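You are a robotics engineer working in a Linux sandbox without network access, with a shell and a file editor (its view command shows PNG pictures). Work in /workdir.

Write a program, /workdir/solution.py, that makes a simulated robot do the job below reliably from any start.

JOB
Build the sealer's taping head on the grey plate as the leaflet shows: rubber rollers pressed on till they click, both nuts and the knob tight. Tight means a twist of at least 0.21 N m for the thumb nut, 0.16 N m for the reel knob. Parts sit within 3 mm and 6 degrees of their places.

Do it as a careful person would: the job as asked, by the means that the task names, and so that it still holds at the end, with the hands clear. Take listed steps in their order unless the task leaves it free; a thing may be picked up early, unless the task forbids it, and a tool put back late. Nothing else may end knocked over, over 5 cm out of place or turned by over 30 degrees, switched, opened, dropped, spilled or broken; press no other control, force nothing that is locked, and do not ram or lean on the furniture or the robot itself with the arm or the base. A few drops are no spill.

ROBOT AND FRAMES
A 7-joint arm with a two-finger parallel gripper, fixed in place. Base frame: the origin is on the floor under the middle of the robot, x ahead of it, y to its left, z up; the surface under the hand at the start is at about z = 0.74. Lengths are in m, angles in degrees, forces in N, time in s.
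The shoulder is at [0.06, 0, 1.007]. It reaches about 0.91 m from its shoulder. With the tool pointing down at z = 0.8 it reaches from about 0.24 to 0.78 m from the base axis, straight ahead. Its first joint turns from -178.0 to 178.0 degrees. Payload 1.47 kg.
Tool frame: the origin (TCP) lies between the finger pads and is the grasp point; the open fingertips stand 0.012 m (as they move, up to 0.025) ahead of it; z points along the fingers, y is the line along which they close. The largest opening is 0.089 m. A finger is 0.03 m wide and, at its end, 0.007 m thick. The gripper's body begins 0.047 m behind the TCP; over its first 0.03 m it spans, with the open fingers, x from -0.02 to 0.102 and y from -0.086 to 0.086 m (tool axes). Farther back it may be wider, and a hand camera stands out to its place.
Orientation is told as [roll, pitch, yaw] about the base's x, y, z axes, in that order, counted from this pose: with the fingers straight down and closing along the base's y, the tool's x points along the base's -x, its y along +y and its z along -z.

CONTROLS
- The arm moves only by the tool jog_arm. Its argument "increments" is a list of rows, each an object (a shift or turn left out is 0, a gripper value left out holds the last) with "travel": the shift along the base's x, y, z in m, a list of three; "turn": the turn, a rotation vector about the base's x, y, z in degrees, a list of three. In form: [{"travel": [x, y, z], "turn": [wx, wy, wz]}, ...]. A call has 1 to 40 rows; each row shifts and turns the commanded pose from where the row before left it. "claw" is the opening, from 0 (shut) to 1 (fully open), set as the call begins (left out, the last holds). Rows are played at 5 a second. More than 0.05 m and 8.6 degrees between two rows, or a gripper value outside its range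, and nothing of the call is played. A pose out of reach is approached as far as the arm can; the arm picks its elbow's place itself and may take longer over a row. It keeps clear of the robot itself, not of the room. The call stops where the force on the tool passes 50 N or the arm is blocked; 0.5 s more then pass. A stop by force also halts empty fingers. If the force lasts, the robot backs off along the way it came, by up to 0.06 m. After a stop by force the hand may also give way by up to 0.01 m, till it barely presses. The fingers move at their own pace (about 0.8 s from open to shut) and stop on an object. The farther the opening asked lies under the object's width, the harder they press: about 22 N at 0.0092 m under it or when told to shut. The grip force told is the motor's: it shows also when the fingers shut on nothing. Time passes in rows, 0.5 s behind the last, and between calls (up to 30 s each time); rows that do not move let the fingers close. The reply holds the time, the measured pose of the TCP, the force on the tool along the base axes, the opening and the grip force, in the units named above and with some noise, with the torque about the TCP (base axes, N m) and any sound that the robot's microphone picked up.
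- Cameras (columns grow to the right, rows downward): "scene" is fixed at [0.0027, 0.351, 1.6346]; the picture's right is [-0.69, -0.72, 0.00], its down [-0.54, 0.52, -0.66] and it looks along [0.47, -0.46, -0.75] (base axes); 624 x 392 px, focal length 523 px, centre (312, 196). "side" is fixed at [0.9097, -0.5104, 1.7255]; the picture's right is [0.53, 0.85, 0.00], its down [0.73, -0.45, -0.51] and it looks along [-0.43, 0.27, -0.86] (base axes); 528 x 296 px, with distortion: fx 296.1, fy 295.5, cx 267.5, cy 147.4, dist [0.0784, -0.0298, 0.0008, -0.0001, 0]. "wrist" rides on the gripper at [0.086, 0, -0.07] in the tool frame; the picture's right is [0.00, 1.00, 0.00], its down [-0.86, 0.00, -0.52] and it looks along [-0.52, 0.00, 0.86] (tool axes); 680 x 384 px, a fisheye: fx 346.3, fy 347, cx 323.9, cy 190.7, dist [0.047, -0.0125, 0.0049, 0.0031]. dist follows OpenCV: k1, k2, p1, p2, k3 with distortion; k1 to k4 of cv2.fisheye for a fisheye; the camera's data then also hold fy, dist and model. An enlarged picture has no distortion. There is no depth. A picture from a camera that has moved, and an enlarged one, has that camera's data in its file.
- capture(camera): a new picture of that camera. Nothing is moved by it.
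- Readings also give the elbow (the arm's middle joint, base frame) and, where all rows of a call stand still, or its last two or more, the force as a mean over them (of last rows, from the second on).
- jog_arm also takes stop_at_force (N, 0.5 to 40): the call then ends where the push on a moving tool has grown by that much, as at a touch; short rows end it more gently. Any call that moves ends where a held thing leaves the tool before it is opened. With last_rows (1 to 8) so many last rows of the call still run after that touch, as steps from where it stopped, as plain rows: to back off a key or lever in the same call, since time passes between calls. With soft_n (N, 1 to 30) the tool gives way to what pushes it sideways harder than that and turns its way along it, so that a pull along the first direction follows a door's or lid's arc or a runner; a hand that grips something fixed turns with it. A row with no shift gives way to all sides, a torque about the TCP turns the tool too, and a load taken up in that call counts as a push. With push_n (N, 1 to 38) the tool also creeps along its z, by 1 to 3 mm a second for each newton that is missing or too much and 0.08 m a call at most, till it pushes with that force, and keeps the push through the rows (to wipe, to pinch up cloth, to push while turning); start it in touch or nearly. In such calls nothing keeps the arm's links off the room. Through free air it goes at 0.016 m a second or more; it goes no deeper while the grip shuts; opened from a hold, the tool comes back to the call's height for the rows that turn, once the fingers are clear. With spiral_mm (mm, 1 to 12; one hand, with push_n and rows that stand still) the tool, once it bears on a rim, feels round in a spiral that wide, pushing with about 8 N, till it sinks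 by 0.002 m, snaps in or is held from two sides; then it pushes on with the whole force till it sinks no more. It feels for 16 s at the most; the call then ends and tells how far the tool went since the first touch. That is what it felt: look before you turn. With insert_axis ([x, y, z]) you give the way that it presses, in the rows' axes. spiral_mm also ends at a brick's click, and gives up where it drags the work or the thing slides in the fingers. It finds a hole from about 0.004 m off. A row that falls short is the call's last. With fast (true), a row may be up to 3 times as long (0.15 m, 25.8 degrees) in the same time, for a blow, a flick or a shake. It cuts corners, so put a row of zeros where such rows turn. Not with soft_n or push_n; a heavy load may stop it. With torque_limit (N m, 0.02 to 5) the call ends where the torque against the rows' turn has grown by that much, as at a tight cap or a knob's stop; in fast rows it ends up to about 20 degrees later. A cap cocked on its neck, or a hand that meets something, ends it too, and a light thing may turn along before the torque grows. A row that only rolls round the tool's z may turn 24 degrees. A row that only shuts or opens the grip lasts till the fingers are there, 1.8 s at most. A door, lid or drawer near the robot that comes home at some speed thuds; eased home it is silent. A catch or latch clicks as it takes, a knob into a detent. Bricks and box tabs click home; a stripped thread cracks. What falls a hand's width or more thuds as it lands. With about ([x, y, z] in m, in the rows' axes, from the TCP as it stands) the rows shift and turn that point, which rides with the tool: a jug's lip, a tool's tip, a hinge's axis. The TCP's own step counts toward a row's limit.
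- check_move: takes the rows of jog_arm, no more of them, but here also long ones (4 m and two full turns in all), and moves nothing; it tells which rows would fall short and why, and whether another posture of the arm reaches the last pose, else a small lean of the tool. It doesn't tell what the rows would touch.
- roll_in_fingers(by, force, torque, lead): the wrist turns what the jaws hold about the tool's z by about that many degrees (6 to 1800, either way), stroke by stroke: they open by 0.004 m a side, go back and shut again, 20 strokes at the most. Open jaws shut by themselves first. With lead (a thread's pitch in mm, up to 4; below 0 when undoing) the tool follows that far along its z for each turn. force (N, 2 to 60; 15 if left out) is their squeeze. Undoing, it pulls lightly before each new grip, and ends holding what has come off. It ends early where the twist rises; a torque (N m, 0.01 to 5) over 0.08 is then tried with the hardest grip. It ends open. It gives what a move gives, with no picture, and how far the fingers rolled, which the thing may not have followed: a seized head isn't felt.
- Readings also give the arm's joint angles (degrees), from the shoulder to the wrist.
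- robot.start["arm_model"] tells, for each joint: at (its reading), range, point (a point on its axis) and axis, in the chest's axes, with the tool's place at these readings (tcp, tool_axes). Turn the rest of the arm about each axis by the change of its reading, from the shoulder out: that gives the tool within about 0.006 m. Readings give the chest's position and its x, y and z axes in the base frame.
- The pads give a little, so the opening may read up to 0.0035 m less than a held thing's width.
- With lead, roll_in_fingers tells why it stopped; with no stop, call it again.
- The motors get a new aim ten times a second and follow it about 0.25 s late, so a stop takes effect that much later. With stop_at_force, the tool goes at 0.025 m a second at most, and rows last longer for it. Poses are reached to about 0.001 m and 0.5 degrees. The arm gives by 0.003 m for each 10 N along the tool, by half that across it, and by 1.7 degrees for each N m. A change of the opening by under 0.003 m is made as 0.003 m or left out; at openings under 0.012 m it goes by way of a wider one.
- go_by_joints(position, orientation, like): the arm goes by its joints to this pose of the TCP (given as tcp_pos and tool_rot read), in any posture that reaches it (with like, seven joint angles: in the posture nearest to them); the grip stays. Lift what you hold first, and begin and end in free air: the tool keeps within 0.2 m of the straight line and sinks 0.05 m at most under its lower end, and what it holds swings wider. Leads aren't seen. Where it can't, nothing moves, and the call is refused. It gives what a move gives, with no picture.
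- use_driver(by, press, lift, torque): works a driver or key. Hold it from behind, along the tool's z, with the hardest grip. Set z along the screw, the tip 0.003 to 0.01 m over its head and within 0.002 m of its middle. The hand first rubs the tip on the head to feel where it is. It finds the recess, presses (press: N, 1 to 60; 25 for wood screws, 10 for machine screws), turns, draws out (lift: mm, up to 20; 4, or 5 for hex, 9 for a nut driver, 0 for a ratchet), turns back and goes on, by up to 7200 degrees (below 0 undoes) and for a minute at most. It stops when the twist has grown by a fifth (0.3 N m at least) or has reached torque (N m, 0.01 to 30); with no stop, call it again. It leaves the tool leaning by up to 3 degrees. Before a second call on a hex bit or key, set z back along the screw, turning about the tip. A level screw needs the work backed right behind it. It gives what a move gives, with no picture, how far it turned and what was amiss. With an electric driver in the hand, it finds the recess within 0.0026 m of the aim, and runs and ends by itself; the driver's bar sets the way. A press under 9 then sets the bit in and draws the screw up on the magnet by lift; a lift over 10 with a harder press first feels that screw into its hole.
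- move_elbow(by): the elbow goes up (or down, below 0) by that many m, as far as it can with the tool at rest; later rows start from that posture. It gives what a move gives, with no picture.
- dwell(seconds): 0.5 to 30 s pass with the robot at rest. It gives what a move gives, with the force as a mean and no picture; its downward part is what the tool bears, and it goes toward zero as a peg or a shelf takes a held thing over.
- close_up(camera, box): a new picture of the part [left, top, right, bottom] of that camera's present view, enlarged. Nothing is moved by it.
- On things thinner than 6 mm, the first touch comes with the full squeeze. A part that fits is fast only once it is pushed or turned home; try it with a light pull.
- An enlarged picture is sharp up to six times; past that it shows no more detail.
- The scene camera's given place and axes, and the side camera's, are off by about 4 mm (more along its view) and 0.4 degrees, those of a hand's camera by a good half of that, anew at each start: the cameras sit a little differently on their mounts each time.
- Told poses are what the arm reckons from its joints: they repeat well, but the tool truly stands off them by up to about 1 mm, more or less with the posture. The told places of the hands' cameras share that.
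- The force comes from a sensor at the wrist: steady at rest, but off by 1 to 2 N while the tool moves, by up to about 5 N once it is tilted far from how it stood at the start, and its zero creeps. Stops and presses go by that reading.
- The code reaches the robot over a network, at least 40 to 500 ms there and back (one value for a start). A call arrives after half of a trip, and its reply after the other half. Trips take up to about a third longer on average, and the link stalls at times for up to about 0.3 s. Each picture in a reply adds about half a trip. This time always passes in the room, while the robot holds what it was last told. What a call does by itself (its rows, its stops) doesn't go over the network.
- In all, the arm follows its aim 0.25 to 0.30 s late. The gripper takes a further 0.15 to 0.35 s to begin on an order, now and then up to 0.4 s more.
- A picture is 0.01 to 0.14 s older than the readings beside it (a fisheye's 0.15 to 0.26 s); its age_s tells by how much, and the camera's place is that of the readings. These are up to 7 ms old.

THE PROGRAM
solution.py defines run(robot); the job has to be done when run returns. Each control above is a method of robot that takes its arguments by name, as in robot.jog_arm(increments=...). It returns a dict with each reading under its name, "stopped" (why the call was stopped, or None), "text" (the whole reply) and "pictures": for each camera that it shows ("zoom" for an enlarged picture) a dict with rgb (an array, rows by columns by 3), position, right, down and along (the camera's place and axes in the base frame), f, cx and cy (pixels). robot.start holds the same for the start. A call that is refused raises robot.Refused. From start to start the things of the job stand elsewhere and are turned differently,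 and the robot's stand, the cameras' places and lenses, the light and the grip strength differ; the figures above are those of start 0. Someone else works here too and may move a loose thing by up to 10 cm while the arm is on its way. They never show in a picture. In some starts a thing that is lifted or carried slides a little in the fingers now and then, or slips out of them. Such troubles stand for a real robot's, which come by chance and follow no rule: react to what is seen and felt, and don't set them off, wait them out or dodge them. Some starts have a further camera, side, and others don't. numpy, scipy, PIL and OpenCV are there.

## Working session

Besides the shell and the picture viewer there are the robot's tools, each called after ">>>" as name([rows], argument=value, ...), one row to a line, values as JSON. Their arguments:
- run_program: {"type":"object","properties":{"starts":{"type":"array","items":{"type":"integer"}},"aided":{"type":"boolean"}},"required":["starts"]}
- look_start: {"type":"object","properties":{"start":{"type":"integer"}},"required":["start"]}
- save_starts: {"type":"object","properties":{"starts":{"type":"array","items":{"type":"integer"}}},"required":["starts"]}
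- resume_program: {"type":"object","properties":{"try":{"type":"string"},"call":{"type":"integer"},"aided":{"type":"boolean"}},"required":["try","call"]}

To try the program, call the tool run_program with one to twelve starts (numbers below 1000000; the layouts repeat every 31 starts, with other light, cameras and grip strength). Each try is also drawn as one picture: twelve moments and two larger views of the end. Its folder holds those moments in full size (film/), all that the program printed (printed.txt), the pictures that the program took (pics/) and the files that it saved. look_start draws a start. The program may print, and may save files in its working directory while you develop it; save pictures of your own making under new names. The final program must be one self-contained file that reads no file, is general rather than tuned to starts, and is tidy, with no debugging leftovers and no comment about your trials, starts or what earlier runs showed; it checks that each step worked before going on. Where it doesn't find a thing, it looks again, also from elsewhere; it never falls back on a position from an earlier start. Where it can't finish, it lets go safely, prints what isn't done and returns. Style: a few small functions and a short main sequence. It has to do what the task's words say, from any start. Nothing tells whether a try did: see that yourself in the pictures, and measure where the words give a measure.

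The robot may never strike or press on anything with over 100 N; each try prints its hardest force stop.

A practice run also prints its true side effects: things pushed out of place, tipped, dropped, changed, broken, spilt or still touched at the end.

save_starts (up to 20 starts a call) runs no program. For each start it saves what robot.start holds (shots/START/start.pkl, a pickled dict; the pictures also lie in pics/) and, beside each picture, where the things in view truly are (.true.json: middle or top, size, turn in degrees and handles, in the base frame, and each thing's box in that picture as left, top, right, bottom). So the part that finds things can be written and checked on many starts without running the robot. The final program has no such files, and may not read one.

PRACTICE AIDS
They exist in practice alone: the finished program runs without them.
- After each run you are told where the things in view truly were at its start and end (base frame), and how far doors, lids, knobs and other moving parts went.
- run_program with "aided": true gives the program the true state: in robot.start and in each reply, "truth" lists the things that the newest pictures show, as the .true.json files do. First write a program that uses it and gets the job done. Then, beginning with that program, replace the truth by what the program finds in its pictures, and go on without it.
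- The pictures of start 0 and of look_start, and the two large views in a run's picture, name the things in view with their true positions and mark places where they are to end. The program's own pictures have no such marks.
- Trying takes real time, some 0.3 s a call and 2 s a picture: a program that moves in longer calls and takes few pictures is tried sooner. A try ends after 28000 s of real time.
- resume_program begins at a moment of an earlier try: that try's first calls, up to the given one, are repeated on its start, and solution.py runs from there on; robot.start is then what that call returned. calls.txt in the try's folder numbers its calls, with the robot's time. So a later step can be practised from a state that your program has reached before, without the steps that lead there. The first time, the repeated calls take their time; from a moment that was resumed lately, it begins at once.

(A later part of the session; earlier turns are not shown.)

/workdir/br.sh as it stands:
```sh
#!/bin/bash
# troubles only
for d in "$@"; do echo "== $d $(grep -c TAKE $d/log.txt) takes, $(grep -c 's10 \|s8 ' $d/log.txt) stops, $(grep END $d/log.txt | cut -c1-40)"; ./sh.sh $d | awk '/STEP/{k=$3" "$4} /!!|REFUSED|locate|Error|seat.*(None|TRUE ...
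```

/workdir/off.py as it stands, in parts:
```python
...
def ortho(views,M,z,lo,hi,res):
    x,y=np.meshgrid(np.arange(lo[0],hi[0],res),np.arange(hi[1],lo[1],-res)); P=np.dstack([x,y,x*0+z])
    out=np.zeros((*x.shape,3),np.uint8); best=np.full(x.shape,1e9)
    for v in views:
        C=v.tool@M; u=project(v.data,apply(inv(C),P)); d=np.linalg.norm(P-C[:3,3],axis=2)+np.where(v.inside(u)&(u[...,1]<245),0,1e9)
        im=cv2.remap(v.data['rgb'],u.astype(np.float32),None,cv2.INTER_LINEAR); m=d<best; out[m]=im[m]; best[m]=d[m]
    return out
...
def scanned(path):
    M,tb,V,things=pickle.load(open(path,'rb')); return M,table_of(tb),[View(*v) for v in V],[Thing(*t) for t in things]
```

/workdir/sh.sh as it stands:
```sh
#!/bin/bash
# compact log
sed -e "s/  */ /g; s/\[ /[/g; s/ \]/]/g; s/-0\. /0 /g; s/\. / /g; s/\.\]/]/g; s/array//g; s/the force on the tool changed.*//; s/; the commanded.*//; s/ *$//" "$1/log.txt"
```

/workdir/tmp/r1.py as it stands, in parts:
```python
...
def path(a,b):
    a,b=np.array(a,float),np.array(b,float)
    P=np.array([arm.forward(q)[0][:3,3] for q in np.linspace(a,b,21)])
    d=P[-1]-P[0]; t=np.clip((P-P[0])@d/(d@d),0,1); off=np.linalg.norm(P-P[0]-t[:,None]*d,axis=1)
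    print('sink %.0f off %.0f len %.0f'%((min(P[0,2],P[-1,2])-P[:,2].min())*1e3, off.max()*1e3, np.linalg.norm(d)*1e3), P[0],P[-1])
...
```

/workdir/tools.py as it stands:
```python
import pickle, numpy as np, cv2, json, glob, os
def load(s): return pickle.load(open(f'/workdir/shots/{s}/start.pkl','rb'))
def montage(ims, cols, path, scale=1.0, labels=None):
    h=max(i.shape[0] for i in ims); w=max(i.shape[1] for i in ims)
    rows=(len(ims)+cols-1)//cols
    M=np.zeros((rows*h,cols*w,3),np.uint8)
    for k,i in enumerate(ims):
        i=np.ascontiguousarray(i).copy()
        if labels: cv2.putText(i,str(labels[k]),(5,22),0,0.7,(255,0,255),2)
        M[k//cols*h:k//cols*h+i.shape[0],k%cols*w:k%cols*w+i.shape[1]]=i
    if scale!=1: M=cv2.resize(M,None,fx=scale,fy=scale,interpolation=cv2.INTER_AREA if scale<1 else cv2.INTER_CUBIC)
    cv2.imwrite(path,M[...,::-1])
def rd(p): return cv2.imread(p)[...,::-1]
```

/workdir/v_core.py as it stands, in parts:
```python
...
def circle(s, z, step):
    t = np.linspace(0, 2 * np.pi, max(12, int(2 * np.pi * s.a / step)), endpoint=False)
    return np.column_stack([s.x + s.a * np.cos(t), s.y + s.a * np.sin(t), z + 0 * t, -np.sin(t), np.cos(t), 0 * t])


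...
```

```bash
cd /workdir && ./br.sh runs/027_start172 | grep -v "locate nut False" | cut -c1-140 | sed -n '/^ 768/,$p' | head -40;  ./br.sh runs/027_start174 | grep -v "conf knob" | cut -c1-140 | head -40
```

```text
 768 locate knob False [(1.03, ([673.4, -148 , 771.9]), 89), (0.9, ([676.9, -327.9, 772.1]), 88)] <knob clock>
 768 !! trouble: there is no room to take the knob <knob clock>
 808 locate knob True [(1.44, ([572.8, -309.4, 771.1]), 85), (1.44, ([339.8, -476.6, 758.4]), 89)] TRUE [-239.2 -169.7 -11] tilt 90/85 <knob
 808 TAKE knob [572.8 -309.4 771.1] tilt 5/85 >0/90 awk39 [-30 41 0 88 -3 54 -31] <knob clock>
 825 locate knob True [(1.89, ([559.3, -107 , 771.6]), 88), (1.7, ([559.5, -125.8, 772.3]), 90)] TRUE [-220.9 -371.9 -11.6] tilt 90/88 <knob
 825 conf knob [0 0 0] [0 0 -0] 0.20 multi 0.48 flip 0.24 TRUE [-239.2 -169.7 -11] tilt 90/85 <knob clock>
 825 !! trouble: the knob is not where it was <knob clock>
 826 TAKE knob [559.3 -107 771.6] tilt 23/88 >20/90 [-16 39 0 90 8 73 155] <knob clock>
 830 conf knob [-0.1 -3.2 -0] [0.1 -1.5 -0.3] 0.86 TRUE [-220.9 -368.7 -11.5] tilt 90/87 <knob clock>
 832 !! trouble: stopped in row 1: <knob clock>
 834 TAKE knob [559.3 -110.2 771.6] tilt 22/87 >20/90 [-16 38 0 92 9 71 154] <knob clock>
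 838 conf knob [0.9 0.1 0] [0 -1 1.1] 0.84 TRUE [-221.8 -368.8 -11.5] tilt 90/86 <knob clock>
 840 !! trouble: stopped in row 1: <knob clock>
 842 TAKE knob [560.1 -110.1 771.7] tilt 21/86 >20/90 [-16 38 0 93 9 69 153] <knob clock>
 846 conf knob [1.5 -3.8 0] [0.2 -1.5 -1.8] 0.74 TRUE [-223.3 -365 -11.4] tilt 90/84 <knob clock>
 848 !! trouble: stopped in row 1: <knob clock>
 850 TAKE knob [561.6 -113.9 771.7] tilt 28/84 >30/90 [-15 45 0 80 6 82 156] <knob clock>
 854 conf knob [-2.7 -5.2 -0] [0.2 -6.7 0.6] 0.99 TRUE [-220.6 -359.7 -11.1] tilt 90/77 <knob clock>
 856 !! trouble: stopped in row 1: <knob clock>
 858 TAKE knob [558.9 -119.2 771.6] tilt 22/77 >60/0 [-7 35 0 99 -17 63 7] <knob clock>
 878 locate knob False [(1.57, ([560.9, -106.1, 771.9]), 88), (1.53, ([561.9, -90.2, 772.1]), 88)] <knob clock>
 878 conf knob [0 0 0] [0 0 -0] 0.08 multi 0.18 flip 0.18 TRUE [-220.6 -359.7 -11.1] tilt 90/77 <knob clock>
 878 !! trouble: the knob is not where it was <knob clock>
 921 locate knob True [(1.52, ([570.8, -307.8, 772.1]), 90), (1.38, ([568.5, -306.5, 771.5]), 90)] TRUE [-230.1 -172.4 -11.5] tilt 90/90 <kn
 921 TAKE knob [568.5 -306.5 771.5] tilt 0/90 >0/90 awk39 [-31 38 0 95 0 47 147] <knob clock>
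 938 locate knob False [(1.04, ([673.8, -143 , 771.9]), 90), (0.92, ([677 , -327.7, 772.2]), 88)] <knob clock>
 938 conf knob [0 0 0] [0 0 0] 0.00 multi 0.20 flip 0.03 TRUE [-230.1 -172.4 -11.5] tilt 90/90 <knob clock>
 938 !! trouble: the knob is not where it was <knob clock>
 978 locate knob True [(1.49, ([572.4, -311.4, 771.4]), 86), (1.43, ([339.6, -476.6, 758.5]), 89)] TRUE [-5.6 -3.6 1.5] tilt 90/89 <knob clo
 978 TAKE knob [339.6 -476.6 758.5] tilt 34/89 >55/0 [-72 38 0 100 40 58 50] <knob clock>
 982 conf knob [1.8 1.3 0.8] [0.4 -0.6 0.7] 0.44 multi 0.44 TRUE [-7.4 -4.9 0.7] tilt 90/89 <knob clock>
 985 conf knob [1.8 1.1 -0.9] [0.6 -1 -0.8] 0.48 multi 0.44 TRUE [-9.2 -6 1.5] tilt 90/89 <knob clock>
1002 conf knob [-0.2 1.5 -4.7] [90 -155.9 0] 0.38 multi 0.44 flip 0.64 <knob clock>
1002 !! trouble: the knob lies the other way up <knob clock>
1004 TAKE knob [454.8 -503.5 747.5] tilt 60/180 >30/90 [-57 50 0 122 -13 -53 2] <knob clock>
1009 conf knob [-0.1 -0.2 -0] [0 0 -0] 0.59 multi 0.60 flip 0.47 <knob clock>
1012 conf knob [0.3 0 -0] [0 0 -0] 0.60 multi 0.60 flip 0.36 <knob clock>
1024 TAKE knob [395.6 246 760] tilt 33/90 >60/0 [29 8 0 148 82 27 77] <knob clock>
1028 conf knob [2.7 -0.6 -0.1] [0.6 -0.3 0.6] 0.56 multi 0.57 <knob clock>
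1048 conf knob [0.3 -0.1 0] [0 0 0] 0.55 multi 0.57 flip 0.31 <knob clock>
== runs/027_start174 41 takes, 12 stops,  978 END wall 3693
 84 !! trouble: DROP short arm from 56 <short arm>
 98 locate short arm True [(1.95, ([199.1, 607.1, 757.1]), 0), (1.48, ([231.6, 746.4, 754.7]), 79)] <short arm>
 224 locate cover True [(1.9, ([373.4, 126.4, 744.7]), 0), (1.6, ([385.5, 112.4, 744.7]), 0)] <cover clock>
 224 conf cover [0 0 0] [0 0 0] 0.04 multi 0.38 TRUE [-65.3 41 -0.1] tilt 0/0 <cover clock>
 224 !! trouble: the cover is not where it was <cover clock>
 261 !! trouble: DROP nut from 53 <nut clock>
 265 !! trouble: the arm fell short <nut clock>
 269 !! trouble: the arm fell short <nut clock>
 271 TAKE nut [696.1 229.5 821.2] tilt 1/10 >10/0 [20 49 0 66 1 64 19] <nut clock>
 287 locate nut True [(1.68, ([664.2, 235.4, 748.6]), 0), (1.41, ([660.8, 234.7, 758.1]), 0)] TRUE [2.8 1.6 -0.3] tilt 180/0 <nut clock>
 287 conf nut [0 0 0] [0 0 0] 0.12 multi 0.24 flip 0.21 TRUE [-28.9 7.5 -72.9] tilt 180/10 <nut clock>
 287 !! trouble: the nut is not where it was <nut clock>
 292 conf nut [3.5 0.3 -2.5] [-180 0 0] 0.50 multi 0.54 flip 0.73 <nut clock>
 292 !! trouble: the nut lies the other way up <nut clock>
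 294 TAKE nut [667.8 235.7 746.1] tilt 0/180 >0/0 awk28 [21 51 0 75 0 54 -9] <nut clock>
 312 TAKE nut [605 -25 746.1] tilt 60/180 >30/90 awk28 [-5 46 0 142 -5 -67 -1] <nut clock>
 332 TAKE nut [140.6 486 753.8] tilt 60/90 >30/0 [101 45 0 147 37 -69 8] <nut clock>
 345 REFUSED go_by_joints it found no way there; nothing moved <nut clock>
 383 conf nut [0.8 0 -0] [0 0 0] 0.41 multi 0.46 flip 0.25 <nut clock>
 386 conf nut [-0.3 0.2 -0] [0 0 0] 0.56 multi 0.53 flip 0.34 <nut clock>
 417 !! trouble: the nut sits askew in the fingers <nut clock>
 420 !! trouble: stopped in row 4: the held thing left the tool <nut clock>
 437 locate nut True [(1.9, ([647.2, -13.8, 748.6]), 0), (1.84, ([646.7, -15.4, 746.1]), 0)] TRUE [-0.2 -1.2 -0.3] tilt 180/0 <nut clock>
 441 conf nut [-0.6 -2.1 -2.5] [180 0.1 0] 0.46 multi 0.56 flip 0.69 <nut clock>
 441 !! trouble: the nut lies the other way up <nut clock>
 443 TAKE nut [646.5 -16 746.1] tilt 60/180 >30/90 awk28 [-3 47 0 134 -3 -61 -0] <nut clock>
 463 TAKE nut [140.6 486 753.8] tilt 60/90 >30/0 [101 45 0 147 37 -69 8] <nut clock>
 469 conf nut [-0.1 0.8 0] [2.1 -1.2 -0.2] 0.65 TRUE [-0.1 0.2 0.2] tilt 90/88 <nut clock>
 476 REFUSED go_by_joints it found no way there; nothing moved <nut clock>
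 479 !! trouble: the held thing left the tool <nut clock>
 492 locate nut True [(1.94, ([120.4, 434.3, 748.6]), 0), (1.75, ([119.9, 433.9, 746.1]), 0)] TRUE [-0.4 -0.3 -0.3] tilt 180/0 <nut clock>
 496 conf nut [-0.2 -1.2 -2.5] [-180 -0.1 -0] 0.57 multi 0.58 flip 0.78 <nut clock>
 496 !! trouble: the nut lies the other way up <nut clock>
 498 TAKE nut [120.2 433.2 746.1] tilt 60/180 >30/90 awk28 [64 53 0 83 29 98 -157] <nut clock>
 517 TAKE nut [140.6 486 753.8] tilt 60/90 >30/0 [101 45 0 147 37 -69 8] <nut clock>
 523 conf nut [0.4 -0.3 0.1] [1.9 -1.1 0.7] 0.69 TRUE [-0.5 0.3 0.1] tilt 90/88 <nut clock>
 530 REFUSED go_by_joints it found no way there; nothing moved <nut clock>
 559 !! trouble: the nut sits askew in the fingers <nut clock>
 591 !! trouble: the nut sits askew in the fingers <nut clock>
```

```bash
cd /workdir && cat tmp/sets.py tmp/r6.py; cat > tmp/v1.py <<'E'
import sys; sys.path.insert(0,'/workdir')
from off import *
M,tb,V,things=scanned('runs/027_start169/scan0278.pkl')
im=ortho(V,M,.748,(-.2,0),(.9,.95),.001)
for x,y in ((-28,494),(-27,470),(434,403),(72,377),(625,379)): cv2.circle(im,(x+200,950-y),32,(255,0,255),1)
cv2.imwrite('tmp/a.png',im[...,::-1])
E
python3 tmp/v1.py
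```

```text
import sys; sys.path.insert(0,'/workdir')
from off import *
import re
def scans():
    out=[]
    for d in sorted(glob.glob('/workdir/runs/02[5-9]_*')+glob.glob('/workdir/runs/03*')):
        f=sorted(glob.glob(d+'/scan0*.pkl'))
        if f and int(f[0][-8:-4])<70: out.append((int(d.split('start')[1]),f[0]))
    return out+[(n,None) for n in (63,65,68,70,71,73,77,81)]
def get(n,f):
    if f: M,tb,V,T=scanned(f)
    else:
        _,M,V,_=calibrated(n); tb=Table(Layers(V,M,rungs=1)); T=[Thing(k,P) for k,P in truth(n) if k=='plate']
    return M,tb,V,T
from sets import *
from multiprocessing import Pool
import time
def scored(L,tb,kind,known):
    turns=RESTS.get(kind,[UPRIGHT]); cells=free_cells(L,tb,known); found=[]
    for turn in turns:
        for score,place in guesses(L,kind,resting(kind,turn),cells):
            t=Thing(kind,place); views=sorted(L.views,key=lambda v:np.linalg.norm((v.tool@L.mount)[:3,3]-t.middle))[:3]
            found.append((score+1.5*settle(t,views,L.mount,known,(4,3,2,1.5))-.2*(turn!=turns[0]),turn,t))
    return sorted(found,key=lambda f:-f[0])
def centre(t): c=cloud(t.kind); return apply(t.pose,(c.min(0)+c.max(0))/2)
def work(d):
    M,tb,V,T=scanned(d+'/scanend.pkl'); TT=pickle.load(open(d+'/truthend.pkl','rb')); L=Layers(V,M,tb.white); out=[d[-12:]]
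    known=[t for t in T if t.kind in('plate','leaflet','peg board')]
    for kind in [k for k in STOCK if k not in('plate','leaflet','peg board')]:
        t0=time.time(); F=scored(L,tb,kind,known); known.append(F[0][2])
        c=[t for t in TT if NAMES[t['name']]==kind]
        if kind in('nut','knob','brush','short arm') and c:
            t=min(c,key=lambda t:np.linalg.norm(centre(F[0][2])-t['centre']))
            out.append(f"  {kind} true tilt {t['tilt']} err {((centre(F[0][2])-t['centre'])*1e3).round(1)} %.1fs "%(time.time()-t0)+' '.join(f"{s:.2f}{turn}@{np.linalg.norm(centre(x)-t['centre'])*1e3:.0f}" for s,turn,x in F[:3]))
    return '\n'.join(out)
if __name__=='__main__': print('\n'.join(Pool(2).map(work,[os.path.dirname(f) for f in sorted(glob.glob('/workdir/runs/026*/scanend.pkl'))],1)))
```

View /workdir/tmp/a.png

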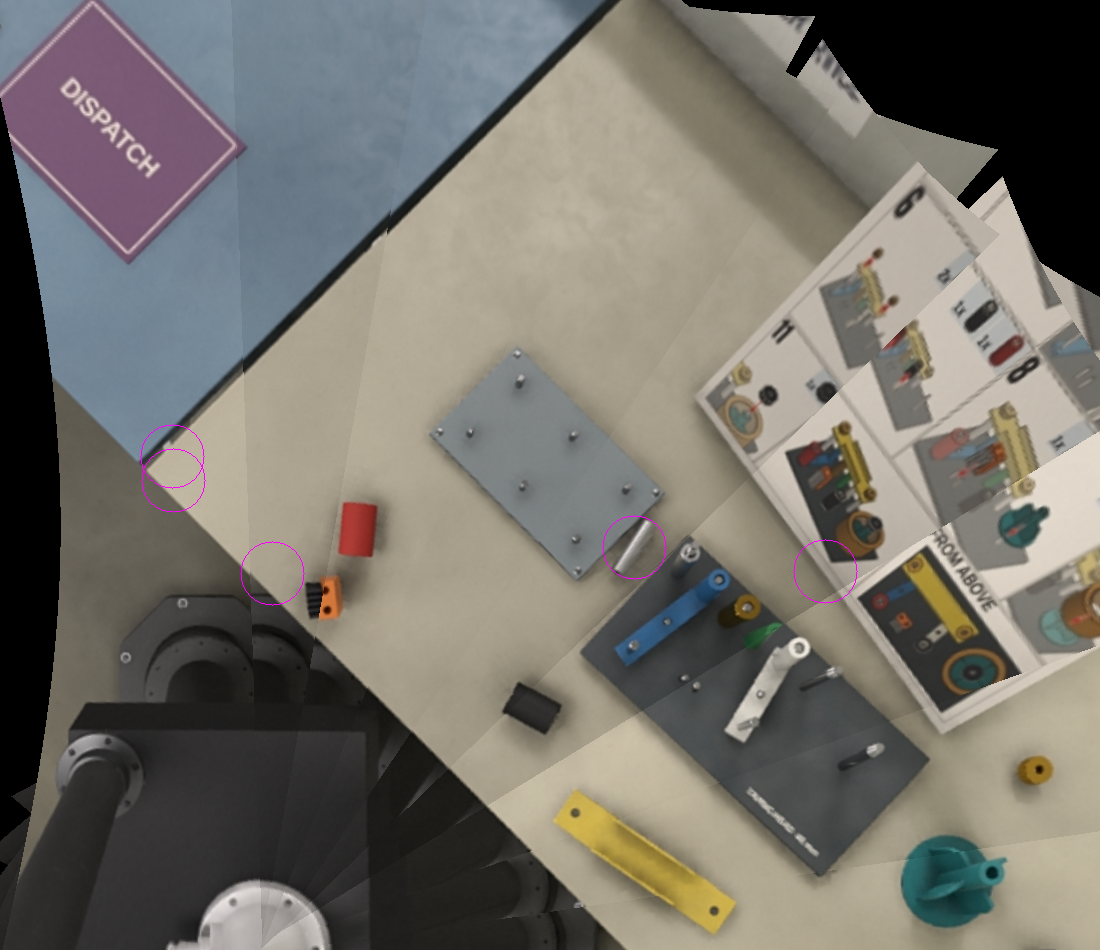

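```bash
cd /workdir && ./sh.sh runs/027_start174 | sed -n '/^ 379/,/^ 421/p;/^ 540/,/^ 700/p' | cut -c1-130 | head -120
```

```text
 379 seat nut 0.4 0.68
 379 STEP nut clock 1046 wall 1647 cpu 176
 379 TAKE nut [916.1 129.2 748.6] tilt 45/0 >45/0 [9 80 0 42 18 14 -22]
 383 conf nut [0.8 0 -0] [0 0 0] 0.41 multi 0.46 flip 0.25
 386 conf nut [-0.3 0.2 -0] [0 0 0] 0.56 multi 0.53 flip 0.34
 389 jog_ shut F [0.4 0.3 -0.3] z 30.3 w 28.0 g 28
 393 load nut [0.3 0.3 0 0 0 -0] 0.60 0.60
 395 jog_ s4 F [0.5 0.2 -0.8] z 30.2 w 27.6 g 29 row 10:
 397 STEP nut clock 1093 wall 1700 cpu 187
 397 TAKE nut [605 -25 748.6] tilt 0/0 >0/0 [-3 31 0 111 0 39 -3]
 402 conf nut [0.1 0.3 -0] [0 0 0] 0.69 flip 0.35
 405 conf nut [-0.5 -0.2 0] [0 0 -0] 0.78 flip 0.31
 408 jog_ shut F [0.6 0 0] z 27.5 w 27.6 g 29
 412 load nut [-0.2 0.4 0 0 -0.1 0] 0.59 0.61
 412 fit take_aim plate [-0.2 0.9 0 0 0 0] 0.82
 414 jog_ s8 F [0.7 -0.1 -0.7] z 113.4 w 27.6 g 28 row 4:
 417 load nut [2.9 0.1 -1.6 0.1 -5.3 0] 0.44 0.58
 417 fit take_aim plate [0 0.1 0 0 0 -0] 0.85
 417 !! trouble: the nut sits askew in the fingers
 420 jog_ F [0.5 0.1 -0.1] z 65.6 w 0.0 g 22 row 4: the held thing left the tool
 420 !! trouble: stopped in row 4: the held thing left the tool
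 437 locate nut True [(1.9, ([647.2, -13.8, 748.6]), 0), (1.84, ([646.7, -15.4, 746.1]), 0)] TRUE [-0.2 -1.2 -0.3] tilt 180/0
 437 STEP nut clock 1161 wall 1776 cpu 193
 437 TAKE nut [647.2 -13.8 748.6] tilt 0/0 >0/0 [-1 37 0 99 0 44 -16]
 441 conf nut [-0.6 -2.1 -2.5] [180 0.1 0] 0.46 multi 0.56 flip 0.69
 441 !! trouble: the nut lies the other way up
 443 STEP nut clock 1178 wall 1792 cpu 195
 443 TAKE nut [646.5 -16 746.1] tilt 60/180 >30/90 awk28 [-3 47 0 134 -3 -61 -0]
 448 conf nut [0.3 0.3 -0] [0 0 0] 0.75 flip 0.61
 451 conf nut [0.4 -0.3 -0] [0 0 -0] 0.73 flip 0.57
 454 jog_ shut F [0.5 0.3 -0.4] z 27.9 w 27.6 g 28
 459 load nut [-0.3 0.6 0 0 0 -0.1] 0.53 0.56
 461 jog_ s4 F [0.6 -0.1 0.2] z 29.6 w 27.6 g 27 row 9:
 463 STEP nut clock 1223 wall 1839 cpu 198
 463 TAKE nut [140.6 486 753.8] tilt 60/90 >30/0 [101 45 0 147 37 -69 8]
 469 conf nut [-0.1 0.8 0] [2.1 -1.2 -0.2] 0.65 TRUE [-0.1 0.2 0.2] tilt 90/88
 472 conf nut [0.2 -0.1 -0.6] [-1.2 0.7 -0.3] 0.85
 475 jog_ shut F [0 0.2 -0.4] z 26.8 w 27.6 g 27
 476 REFUSED go_by_joints it found no way there; nothing moved
 479 go_b F [0.3 -1.6 -5.6] z 173.5 w 0.0 g 21 the held thing left the tool thud
 479 !! trouble: the held thing left the tool
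 492 locate nut True [(1.94, ([120.4, 434.3, 748.6]), 0), (1.75, ([119.9, 433.9, 746.1]), 0)] TRUE [-0.4 -0.3 -0.3] tilt 180/0
 492 STEP nut clock 1275 wall 1895 cpu 203
 492 TAKE nut [120.4 434.3 748.6] tilt 0/0 >0/0 [82 15 0 136 0 29 7]
 496 conf nut [-0.2 -1.2 -2.5] [-180 -0.1 -0] 0.57 multi 0.58 flip 0.78
 496 !! trouble: the nut lies the other way up
 498 STEP nut clock 1293 wall 1910 cpu 205
 498 TAKE nut [120.2 433.2 746.1] tilt 60/180 >30/90 awk28 [64 53 0 83 29 98 -157]
 503 conf nut [-0.2 1.2 -0] [0 0 0] 0.78 flip 0.57
 506 conf nut [0 0.1 -0] [0 0 0] 0.73 flip 0.56
 509 jog_ shut F [0.4 -0.2 0.6] z 28.0 w 28.0 g 28
 513 load nut [0.5 0.3 0 0 -0.1 0] 0.55 0.57
 515 jog_ s4 F [0.5 -0.2 0.4] z 30.6 w 27.6 g 28 row 9:
 517 STEP nut clock 1337 wall 1957 cpu 207
 517 TAKE nut [140.6 486 753.8] tilt 60/90 >30/0 [101 45 0 147 37 -69 8]
 523 conf nut [0.4 -0.3 0.1] [1.9 -1.1 0.7] 0.69 TRUE [-0.5 0.3 0.1] tilt 90/88
 526 conf nut [0.4 0 -0.7] [-1.4 0.8 -0.2] 0.84
 529 jog_ shut F [0.2 0.1 0] z 26.9 w 28.0 g 28
 530 REFUSED go_by_joints it found no way there; nothing moved
 536 load nut [-0.1 0.5 0 0 -0.1 -0] 0.78 0.79
 538 jog_ s4 F [0.3 -0.2 0.3] z 29.6 w 28.0 g 28 row 9:
 540 STEP nut clock 1386 wall 2006 cpu 210
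 540 STEP nut clock 1386 wall 2006 cpu 210
 540 TAKE nut [140 485 748.6] tilt 0/0 >0/0 [81 23 0 124 0 34 -24]
 540 TAKE nut [140 485 748.6] tilt 0/0 >0/0 [81 23 0 124 0 34 -24]
 544 conf nut [0.6 0.9 -0] [0 0 0] 0.69 flip 0.36
 544 conf nut [0.6 0.9 -0] [0 0 0] 0.69 flip 0.36
 547 conf nut [0.1 -0.8 -0] [0 0 0] 0.74 flip 0.30
 547 conf nut [0.1 -0.8 -0] [0 0 0] 0.74 flip 0.30
 550 jog_ shut F [0.4 -0.1 0.1] z 27.2 w 27.6 g 28
 550 jog_ shut F [0.4 -0.1 0.1] z 27.2 w 27.6 g 28
 554 load nut [0 0.4 0 0 0 0] 0.57 0.60
 554 load nut [0 0.4 0 0 0 0] 0.57 0.60
 554 fit take_aim plate [0 -0.2 0 0 0 -0] 0.82
 554 fit take_aim plate [0 -0.2 0 0 0 -0] 0.82
 556 jog_ s8 F [0.6 -0.2 -0.4] z 113.3 w 27.6 g 28 row 4:
 556 jog_ s8 F [0.6 -0.2 -0.4] z 113.3 w 27.6 g 28 row 4:
 559 load nut [2.5 0.1 -1.4 0.1 -5.2 0] 0.48 0.61
 559 load nut [2.5 0.1 -1.4 0.1 -5.2 0] 0.48 0.61
 559 fit take_aim plate [0 0.1 0 0 0 -0] 0.81
 559 fit take_aim plate [0 0.1 0 0 0 -0] 0.81
 559 !! trouble: the nut sits askew in the fingers
 559 !! trouble: the nut sits askew in the fingers
 563 load nut [0 0 0 0 0.1 0] 0.57 0.54
 563 load nut [0 0 0 0 0.1 0] 0.57 0.54
 565 jog_ s4 F [0.5 0.1 0.4] z 26.6 w 27.6 g 28 row 9:
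 565 jog_ s4 F [0.5 0.1 0.4] z 26.6 w 27.6 g 28 row 9:
 567 STEP nut clock 1438 wall 2073 cpu 214
 567 STEP nut clock 1438 wall 2073 cpu 214
 567 TAKE nut [605 -25 748.6] tilt 0/0 >0/0 [-3 31 0 111 0 39 -3]
 567 TAKE nut [605 -25 748.6] tilt 0/0 >0/0 [-3 31 0 111 0 39 -3]
 571 conf nut [-0.5 -0.2 -0] [0 0 0] 0.68 flip 0.35
 571 conf nut [-0.5 -0.2 -0] [0 0 0] 0.68 flip 0.35
 574 conf nut [-0.7 0 0] [0 0 -0] 0.73 flip 0.31
 574 conf nut [-0.7 0 0] [0 0 -0] 0.73 flip 0.31
 577 jog_ shut F [0.6 0.2 0] z 27.2 w 27.6 g 27
 577 jog_ shut F [0.6 0.2 0] z 27.2 w 27.6 g 27
 581 load nut [0.2 0.4 0 0 -0.1 -0] 0.55 0.56
 581 load nut [0.2 0.4 0 0 -0.1 -0] 0.55 0.56
 581 fit take_aim plate [0 0.1 0 0 0 -0] 0.85
 581 fit take_aim plate [0 0.1 0 0 0 -0] 0.85
 583 jog_ s8 F [-1.5 -1.1 -0.2] z 112.8 w 27.6 g 28 row 4:
 583 jog_ s8 F [-1.5 -1.1 -0.2] z 112.8 w 27.6 g 28 row 4:
 586 load nut [-0.9 0 0 0 0 0] 0.60 0.59
 586 load nut [-0.9 0 0 0 0 0] 0.60 0.59
 586 fit take_aim plate [0.2 -0.3 0 0 0 -0] 0.79
 586 fit take_aim plate [0.2 -0.3 0 0 0 -0] 0.79
 588 jog_ s8 F [0.6 -0.1 -0.6] z 113.6 w 27.6 g 28 row 4:
 588 jog_ s8 F [0.6 -0.1 -0.6] z 113.6 w 27.6 g 28 row 4:
 591 load nut [2.7 0.1 -1.5 0.1 -4.7 0] 0.44 0.59
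 591 load nut [2.7 0.1 -1.5 0.1 -4.7 0] 0.44 0.59
 591 fit take_aim plate [-0.1 0.2 0 0 0 -0] 0.81
 591 fit take_aim plate [-0.1 0.2 0 0 0 -0] 0.81
 591 !! trouble: the nut sits askew in the fingers
 591 !! trouble: the nut sits askew in the fingers
 595 load nut [-0.1 0 0 0 0.1 0] 0.58 0.58
 595 load nut [-0.1 0 0 0 0.1 0] 0.58 0.58
 597 jog_ s4 F [0.2 -0.1 0.7] z 26.3 w 27.6 g 27 row 9:
 597 jog_ s4 F [0.2 -0.1 0.7] z 26.3 w 27.6 g 27 row 9:
 599 STEP nut clock 1497 wall 2150 cpu 219
```

```bash
cd /workdir && ./sh.sh runs/027_start174 | awk '$1>=599 && $1<=700' | grep -v "conf\|STEP" | cut -c1-130 | head -40; echo; for d in runs/02[57]_*; do echo -n "$(basename $d | cut -d_ -f2) "; ./sh.sh $d | awk '/STEP/{k=$3} / s8 /{match($0,/z [0-9.]+/); printf "%s%s ", substr(k,1,1), substr($0,RSTART+2,RLENGTH-2)} /seat (nut|knob)/{printf "| "} /askew/{printf "ASK "}'; echo; done
```

```text
 599 TAKE nut [605 -25 748.6] tilt 0/0 >0/0 [-3 31 0 111 0 39 -3]
 609 jog_ shut F [0.6 -0.1 0.2] z 27.2 w 27.6 g 28
 613 load nut [-0.2 0.4 0 0 0 -0] 0.55 0.56
 613 fit take_aim plate [-0.2 0.2 0 0 0 -0] 0.85
 615 jog_ s8 F [0.3 0.1 0.8] z 109.1 w 27.6 g 28 row 4:
 617 jog_ s4 F [-0.3 0 -1.1] z 108.5 w 27.6 g 28 row 4:
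 618 roll F [0.4 0.1 0.1] z 106.5 w 41.6 g 0 910.0
 619 roll F [0.3 0 0.1] z 104.4 w 41.6 g 0 890.0
 620 roll F [0.2 0 -0.1] z 104.3 w 42.0 g 0 it turns too hard, or the strokes slip, at about 0.29 N m 234.0
 623 seat nut -0.4 0.64
 623 TAKE red roller [306.2 331.3 756.9] tilt 29/89 >60/0 [55 32 0 107 -3 70 -4]
 633 jog_ shut F [0.4 -0.4 0.3] z 30.2 w 33.9 g 28
 638 load red roller [0.3 0.5 0 0 -0.1 -0] 0.86 0.95
 640 jog_ s4 F [-0.2 -0.1 0] z 42.8 w 33.9 g 28 row 10:
 642 TAKE red roller [605 -25 765.1] tilt 0/0 >0/0 [-3 28 0 110 0 42 -3]
 653 jog_ shut F [0.2 0 0.1] z 50.1 w 33.9 g 28
 657 load red roller [0 0.5 -0.2 0.1 0.3 -0] 0.93 0.94
 657 fit take_aim long arm [-0.3 0.4 0 0 0 0.2] 0.97
 665 jog_ s36 F [-13.1 -4 29.3] z 94.7 w 14.0 g 2 snap
 668 seat red roller 0.9 0.99
 668 TAKE black roller [597.3 363.3 756.3] tilt 29/91 >60/0 [35 37 0 107 -53 17 -102]
 678 jog_ shut F [0.2 0 -0.3] z 29.9 w 33.9 g 27
 683 load black roller [0.1 0.4 0 0 -0.1 -0.1] 0.85 0.95
 685 jog_ s4 F [-0.1 -0.1 0.3] z 43.3 w 33.9 g 28 row 10:
 687 TAKE black roller [530 410 765.1] tilt 0/0 >0/0 [41 41 0 88 0 51 26]
 698 jog_ shut F [-0.2 -0.5 2.5] z 50.3 w 33.9 g 28

start124 n113.8 n108.8 | n109.2 | k112.4 | 
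start126 
start127 n108.1 n108.8 | n109.0 | k112.1 | 
start128 n109.4 | n108.9 | k112.3 | 
start129 n118.3 n109.1 | n109.1 | k112.0 | 
start130 n113.4 ASK n108.6 | n108.9 | k111.9 | 
start131 n109.0 | n108.8 | k112.4 | 
start133 n109.1 | n109.1 | ASK k112.0 | 
start134 n109.1 | n109.0 | k112.5 | 
start135 
start136 n108.0 | n108.8 | k111.9 | 
start137 n108.6 | n109.2 | k112.2 | 
start156 n114.3 n108.3 | ASK ASK n112.5 n111.1 n110.1 n105.4 | n115.0 n108.7 | k114.5 k114.2 k114.3 k114.4 k114.0 k113.9 k113.8 k114.0 k113.6 k113.9 k113.4 k113.0 k112.8 ASK k115.9 k116.1 k116.0 k115.8 k116.0 k115.8 k115.8 k115.7 k115.7 k115.6 k115.7 k115.7 k115.8 k115.5 k115.6 k115.7 k115.2 k115.1 k115.1 k114.8 k115.0 k115.1 k114.9 k115.0 k115.1 k114.9 k115.0 k114.8 k114.8 k115.0 k114.8 k114.7 k115.8 k115.9 k115.7 k115.9 k113.0 k112.1 k115.6 k112.3 k115.4 k115.3 k115.2 k115.3 k115.3 k115.1 k115.3 k116.1 k116.1 k116.1 k116.1 k116.0 k116.1 k116.0 k116.1 k115.9 k116.1 k116.0 k115.9 k112.7 k112.7 k112.3 | 
start163 n109.1 | n108.5 | k112.4 | 
start166 n109.2 | n109.2 | k112.2 | 
start169 n109.1 | n106.7 | k112.0 | 
start170 
start171 n109.1 | k112.4 | 
start172 n108.8 | n108.7 | k112.3 | 
start174 n108.7 | n113.4 ASK n113.3 ASK n112.8 n113.6 ASK n109.1 | k113.9 k113.1 k113.5 k110.8 | 
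```

```bash
cd /workdir && python3 -c "
from tools import *
d='runs/027_start174/'
montage([rd(d+f) for f in ['f0581_load_nut.jpg','f0581_take_aim_plate.jpg','f0591_load_nut.jpg']],3,'tmp/a.png',scale=.75)"
```

```text
(no output)
```

View /workdir/tmp/a.png

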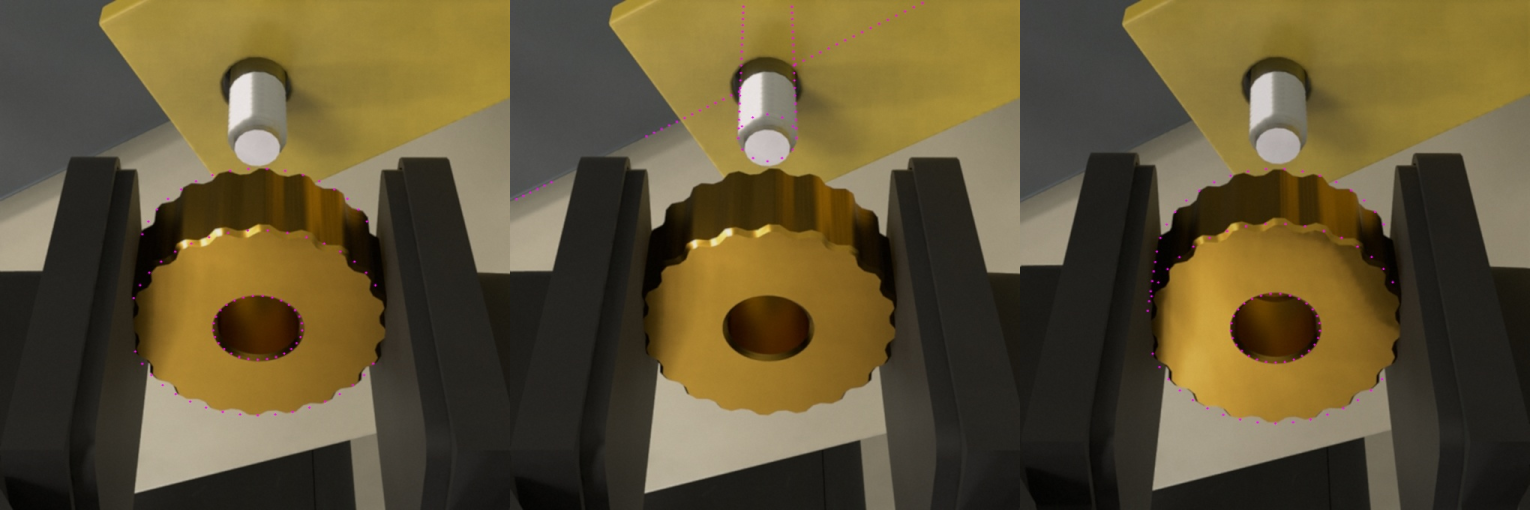

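```bash
cd /workdir && ./sh.sh runs/027_start169 | awk '($1>=195 && $1<=212) || ($1>=565 && $1<=578) || ($1>=645 && $1<=659) || ($1>=742 && $1<=800)' | grep -v "STEP\|locate" | cut -c1-130; python3 -c "
from tools import *
d='runs/027_start169/'
montage([rd(d+f) for f in ['f0572_confirm_spacer.jpg','f0654_confirm_spacer.jpg','f0749_confirm_spacer.jpg']],3,'tmp/a.png',scale=.7)"; ./sh.sh runs/027_start166 | awk '($1>=219 && $1<=235)' | cut -c1-130;  ./sh.sh runs/027_start171 | awk '($1>=129 && $1<=142) || ($1>=395 && $1<=410)' | cut -c1-130
```

```text
 197 seat guide roller 0.6 0.97
 197 TAKE spacer [393.6 222.9 768.9] tilt 0/0 >0/0 [34 5 0 143 0 33 4]
 203 conf spacer [-0.3 0.2 -0] [0 0 -0.3] 0.96
 206 conf spacer [-0.1 0.1 -0] [0 0 -0] 0.95
 209 jog_ shut F [-0.3 0.1 -0.5] z 61.4 w 16.0 g 28
 211 go_b F [-1 -0.2 -1.3] z 178.6 w 0.0 g 23 the held thing left the tool thud
 211 !! trouble: the held thing left the tool
 565 TAKE spacer [435.2 400.9 750.5] tilt 47/90 >45/0 [50 32 0 146 7 -45 -21]
 569 conf spacer [-2.5 1.1 -0.5] [-1.7 1.1 -1.5] 0.76
 572 conf spacer [0.1 0.3 -0.6] [0.5 -0.3 0.1] 0.92
 575 jog_ shut F [-0.2 0.2 0.2] z 35.8 w 15.7 g 28
 576 REFUSED go_by_joints it found no way there; nothing moved
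 576 REFUSED go_by_joints it found no way there; nothing moved
 577 go_b F [-0.3 0.6 1.2] z 154.9 w 0.0 g 22 the held thing left the tool thud
 577 !! trouble: the held thing left the tool
 645 jog_ s6 F [-0.3 -0.4 1] z 36.2 w 31.9 g 0 row 4:
 645 !! trouble: stopped in row 4:
 647 TAKE spacer [414.6 368.6 748.4] tilt 15/105 >20/90 [47 19 0 131 -31 21 0]
 651 conf spacer [0.3 -0.3 -0.4] [3.5 -0.9 3.7] 0.70 TRUE [-0.9 -0.4 0.1] tilt 90/79
 654 conf spacer [-0.4 -0.2 0] [-2.8 0.7 -1.8] 0.70 TRUE [-0.5 -0.2 0] tilt 90/76
 657 jog_ shut F [-1.2 -0.6 6.1] z 36.0 w 12.9 g 28
 658 jog_ F [-0.5 0 0.2] z 86.1 w 0.0 g 23 row 3: the held thing left the tool
 658 !! trouble: stopped in row 3: the held thing left the tool
 742 TAKE spacer [421.3 370.4 748.6] tilt 24/91 >20/90 [41 19 0 135 -65 8 41]
 746 conf spacer [-0.8 -0.3 -0.7] [-1.8 0.9 6.8] 0.87 TRUE [-0.6 0.8 0.1] tilt 90/87
 749 conf spacer [0 0.3 -0.7] [0.4 -0.1 -0.2] 0.91 TRUE [-0.6 0.5 0.8] tilt 90/87
 752 jog_ shut F [-2 0 10.5] z 38.3 w 0.0 g 21
 752 !! trouble: the fingers did not close on the spacer
 755 TAKE spacer [420.6 370.5 747.2] tilt 30/93 >0/90 [55 24 0 124 -51 40 29]
 759 conf spacer [3.3 7.6 0.2] [-10.9 3.8 10.7] 0.54 multi 0.75 TRUE [0.1 3 0.6] tilt 90/76
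 759 !! trouble: the spacer has shifted
 759 !! GAVE UP
 761 TAKE cover [443.9 88.4 744.6] tilt 0/0 >0/0 [13 9 0 145 0 25 47]
 765 conf cover [-0.1 0.4 0] [0 0 0] 0.92
 768 conf cover [-0.1 0.2 0] [0 0.1 -0] 0.95
 771 jog_ shut F [-0.6 -0.3 0.4] z 26.0 w 40.0 g 28
 772 jog_ F [-0.4 -0.2 0.3] z 140.6 w 0.0 g 15 row 5: the held thing left the tool
 772 !! trouble: stopped in row 5: the held thing left the tool
 788 TAKE cover [444.3 89.6 744.6] tilt 0/0 >0/0 [13 9 0 145 0 25 47]
 792 conf cover [-0.3 0.2 -0] [0 0 0] 0.90
 795 conf cover [0 0.3 -0] [0 0.1 0] 0.95
 798 jog_ shut F [-0.4 0.2 0.3] z 26.1 w 40.0 g 28
 799 jog_ F [-0.5 0.3 0.6] z 141.2 w 28.3 g 2 row 5: the held thing left the tool
 799 !! trouble: stopped in row 5: the held thing left the tool
 219 jog_ s4 F [-0.3 0.3 -0.8] z 54.0 w 15.9 g 28 row 10:
 221 STEP spacer clock 407 wall 753 cpu 120
 221 TAKE spacer [470 -490 769] tilt 0/0 >0/0 [-50 43 0 82 0 54 10]
 226 conf spacer [1.1 -0.8 -0] [0 0 -0] 0.91
 229 conf spacer [0 0 -0] [0 0 0] 0.92
 232 jog_ shut F [0.1 0 0.2] z 61.1 w 15.6 g 28
 234 go_b F [1.5 6.2 0.6] z 179.7 w 0.0 g 22 the held thing left the tool thud
 234 !! trouble: the held thing left the tool
 129 locate short arm True [(1.79, ([200.4, 427.3, 752.1]), 85), (1.59, ([278.1, 798.1, 748]), 85)] TRUE [-0.6 0.4 -1] tilt 92/85
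 129 STEP short arm clock 244 wall 527 cpu 103
 129 TAKE short arm [200.4 427.3 752.1] tilt 5/95 >2/88 [70 24 0 120 -3 40 -18]
 133 conf short arm [-0.1 0.3 -1] [1.3 0.1 0.2] 0.93
 136 conf short arm [-0.4 0.1 -0.4] [1 0.1 -0.1] 0.92
 139 jog_ shut F [0.4 0 0.1] z 28.4 w 18.1 g 28
 141 go_b F [-0.1 -7.3 -0.3] z 146.7 w 0.0 g 23 the held thing left the tool
 141 !! trouble: the held thing left the tool
 395 roll F [0 -0.5 1.3] z 101.1 w 41.4 g 0 the twist at the wrist rose to the torque asked for 414.0
 398 seat nut -0.8 0.79
 398 STEP nut clock 1056 wall 1625 cpu 168
 398 TAKE nut [613.5 -101 748.6] tilt 0/0 >0/0 [-10 33 0 106 0 41 5]
 402 conf nut [-0.3 1 0] [0 0 -0] 0.72 flip 0.40
 405 conf nut [0.3 0 0] [0 0 -0] 0.71 flip 0.34
 408 jog_ shut F [0.2 -0.8 1.7] z 27.1 w 27.8 g 28
 409 jog_ F [0.3 -0.7 1.1] z 141.9 w 0.0 g 22 row 5: the held thing left the tool
 409 !! trouble: stopped in row 5: the held thing left the tool
 410 jog_ F [0.2 -0.5 1.6] z 142.1 w 35.9 g 0 thud, thud
```

View /workdir/tmp/a.png

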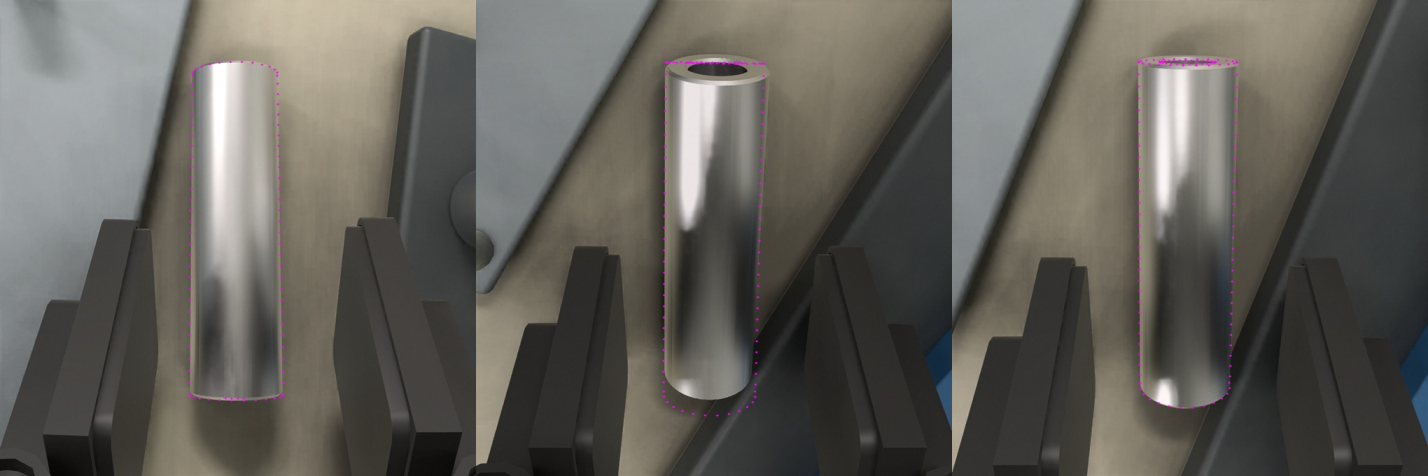

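```bash
cd /workdir && for d in runs/01[78]_* runs/02[57]_*; do echo -n "$(basename $d | cut -d_ -f2) takes $(grep -c TAKE $d/log.txt): "; ./sh.sh $d | awk '/STEP/{k=$3} /TAKE/{t=$0; sub(/.*tilt /,"",t); sub(/ .*/,"",t)} /(jog_|go_b|roll).*left the tool/{match($0,/z [0-9.]+/); printf "%s(%s,%s,%s) ", k, t, $2, substr($0,RSTART+2,RLENGTH-4)}'; echo; done
```

```text
start0 takes 20: 
start101 takes 20: 
start104 takes 16: guide(34/89,jog_,150) guide(33/90,jog_,91) 
start108 takes 12: guide(0/0,go_b,172) guide(30/90,jog_,146) 
start94 takes 14: 
start124 takes 18: 
start126 takes 11: short(0/0,jog_,174) 
start127 takes 22: tape(0/0,jog_,168) 
start128 takes 20: 
start129 takes 24: cover(0/0,go_b,152) hub(0/0,jog_,187) 
start130 takes 19: 
start131 takes 22: 
start133 takes 27: 
start134 takes 18: 
start135 takes 0: 
start136 takes 20: 
start137 takes 20: 
start156 takes 85: 
start163 takes 55: 
start166 takes 25: spacer(0/0,go_b,179) 
start169 takes 40: spacer(0/0,go_b,178) spacer(47/90,go_b,154) spacer(15/105,jog_,86) cover(0/0,jog_,140) cover(0/0,jog_,141) 
start170 takes 0: 
start171 takes 40: short(5/95,go_b,146) nut(0/0,jog_,141) 
start172 takes 40: nut(33/90,jog_,150) 
start174 takes 41: nut(0/0,jog_,65) nut(60/90,go_b,173) hub(0/0,jog_,186) 
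```

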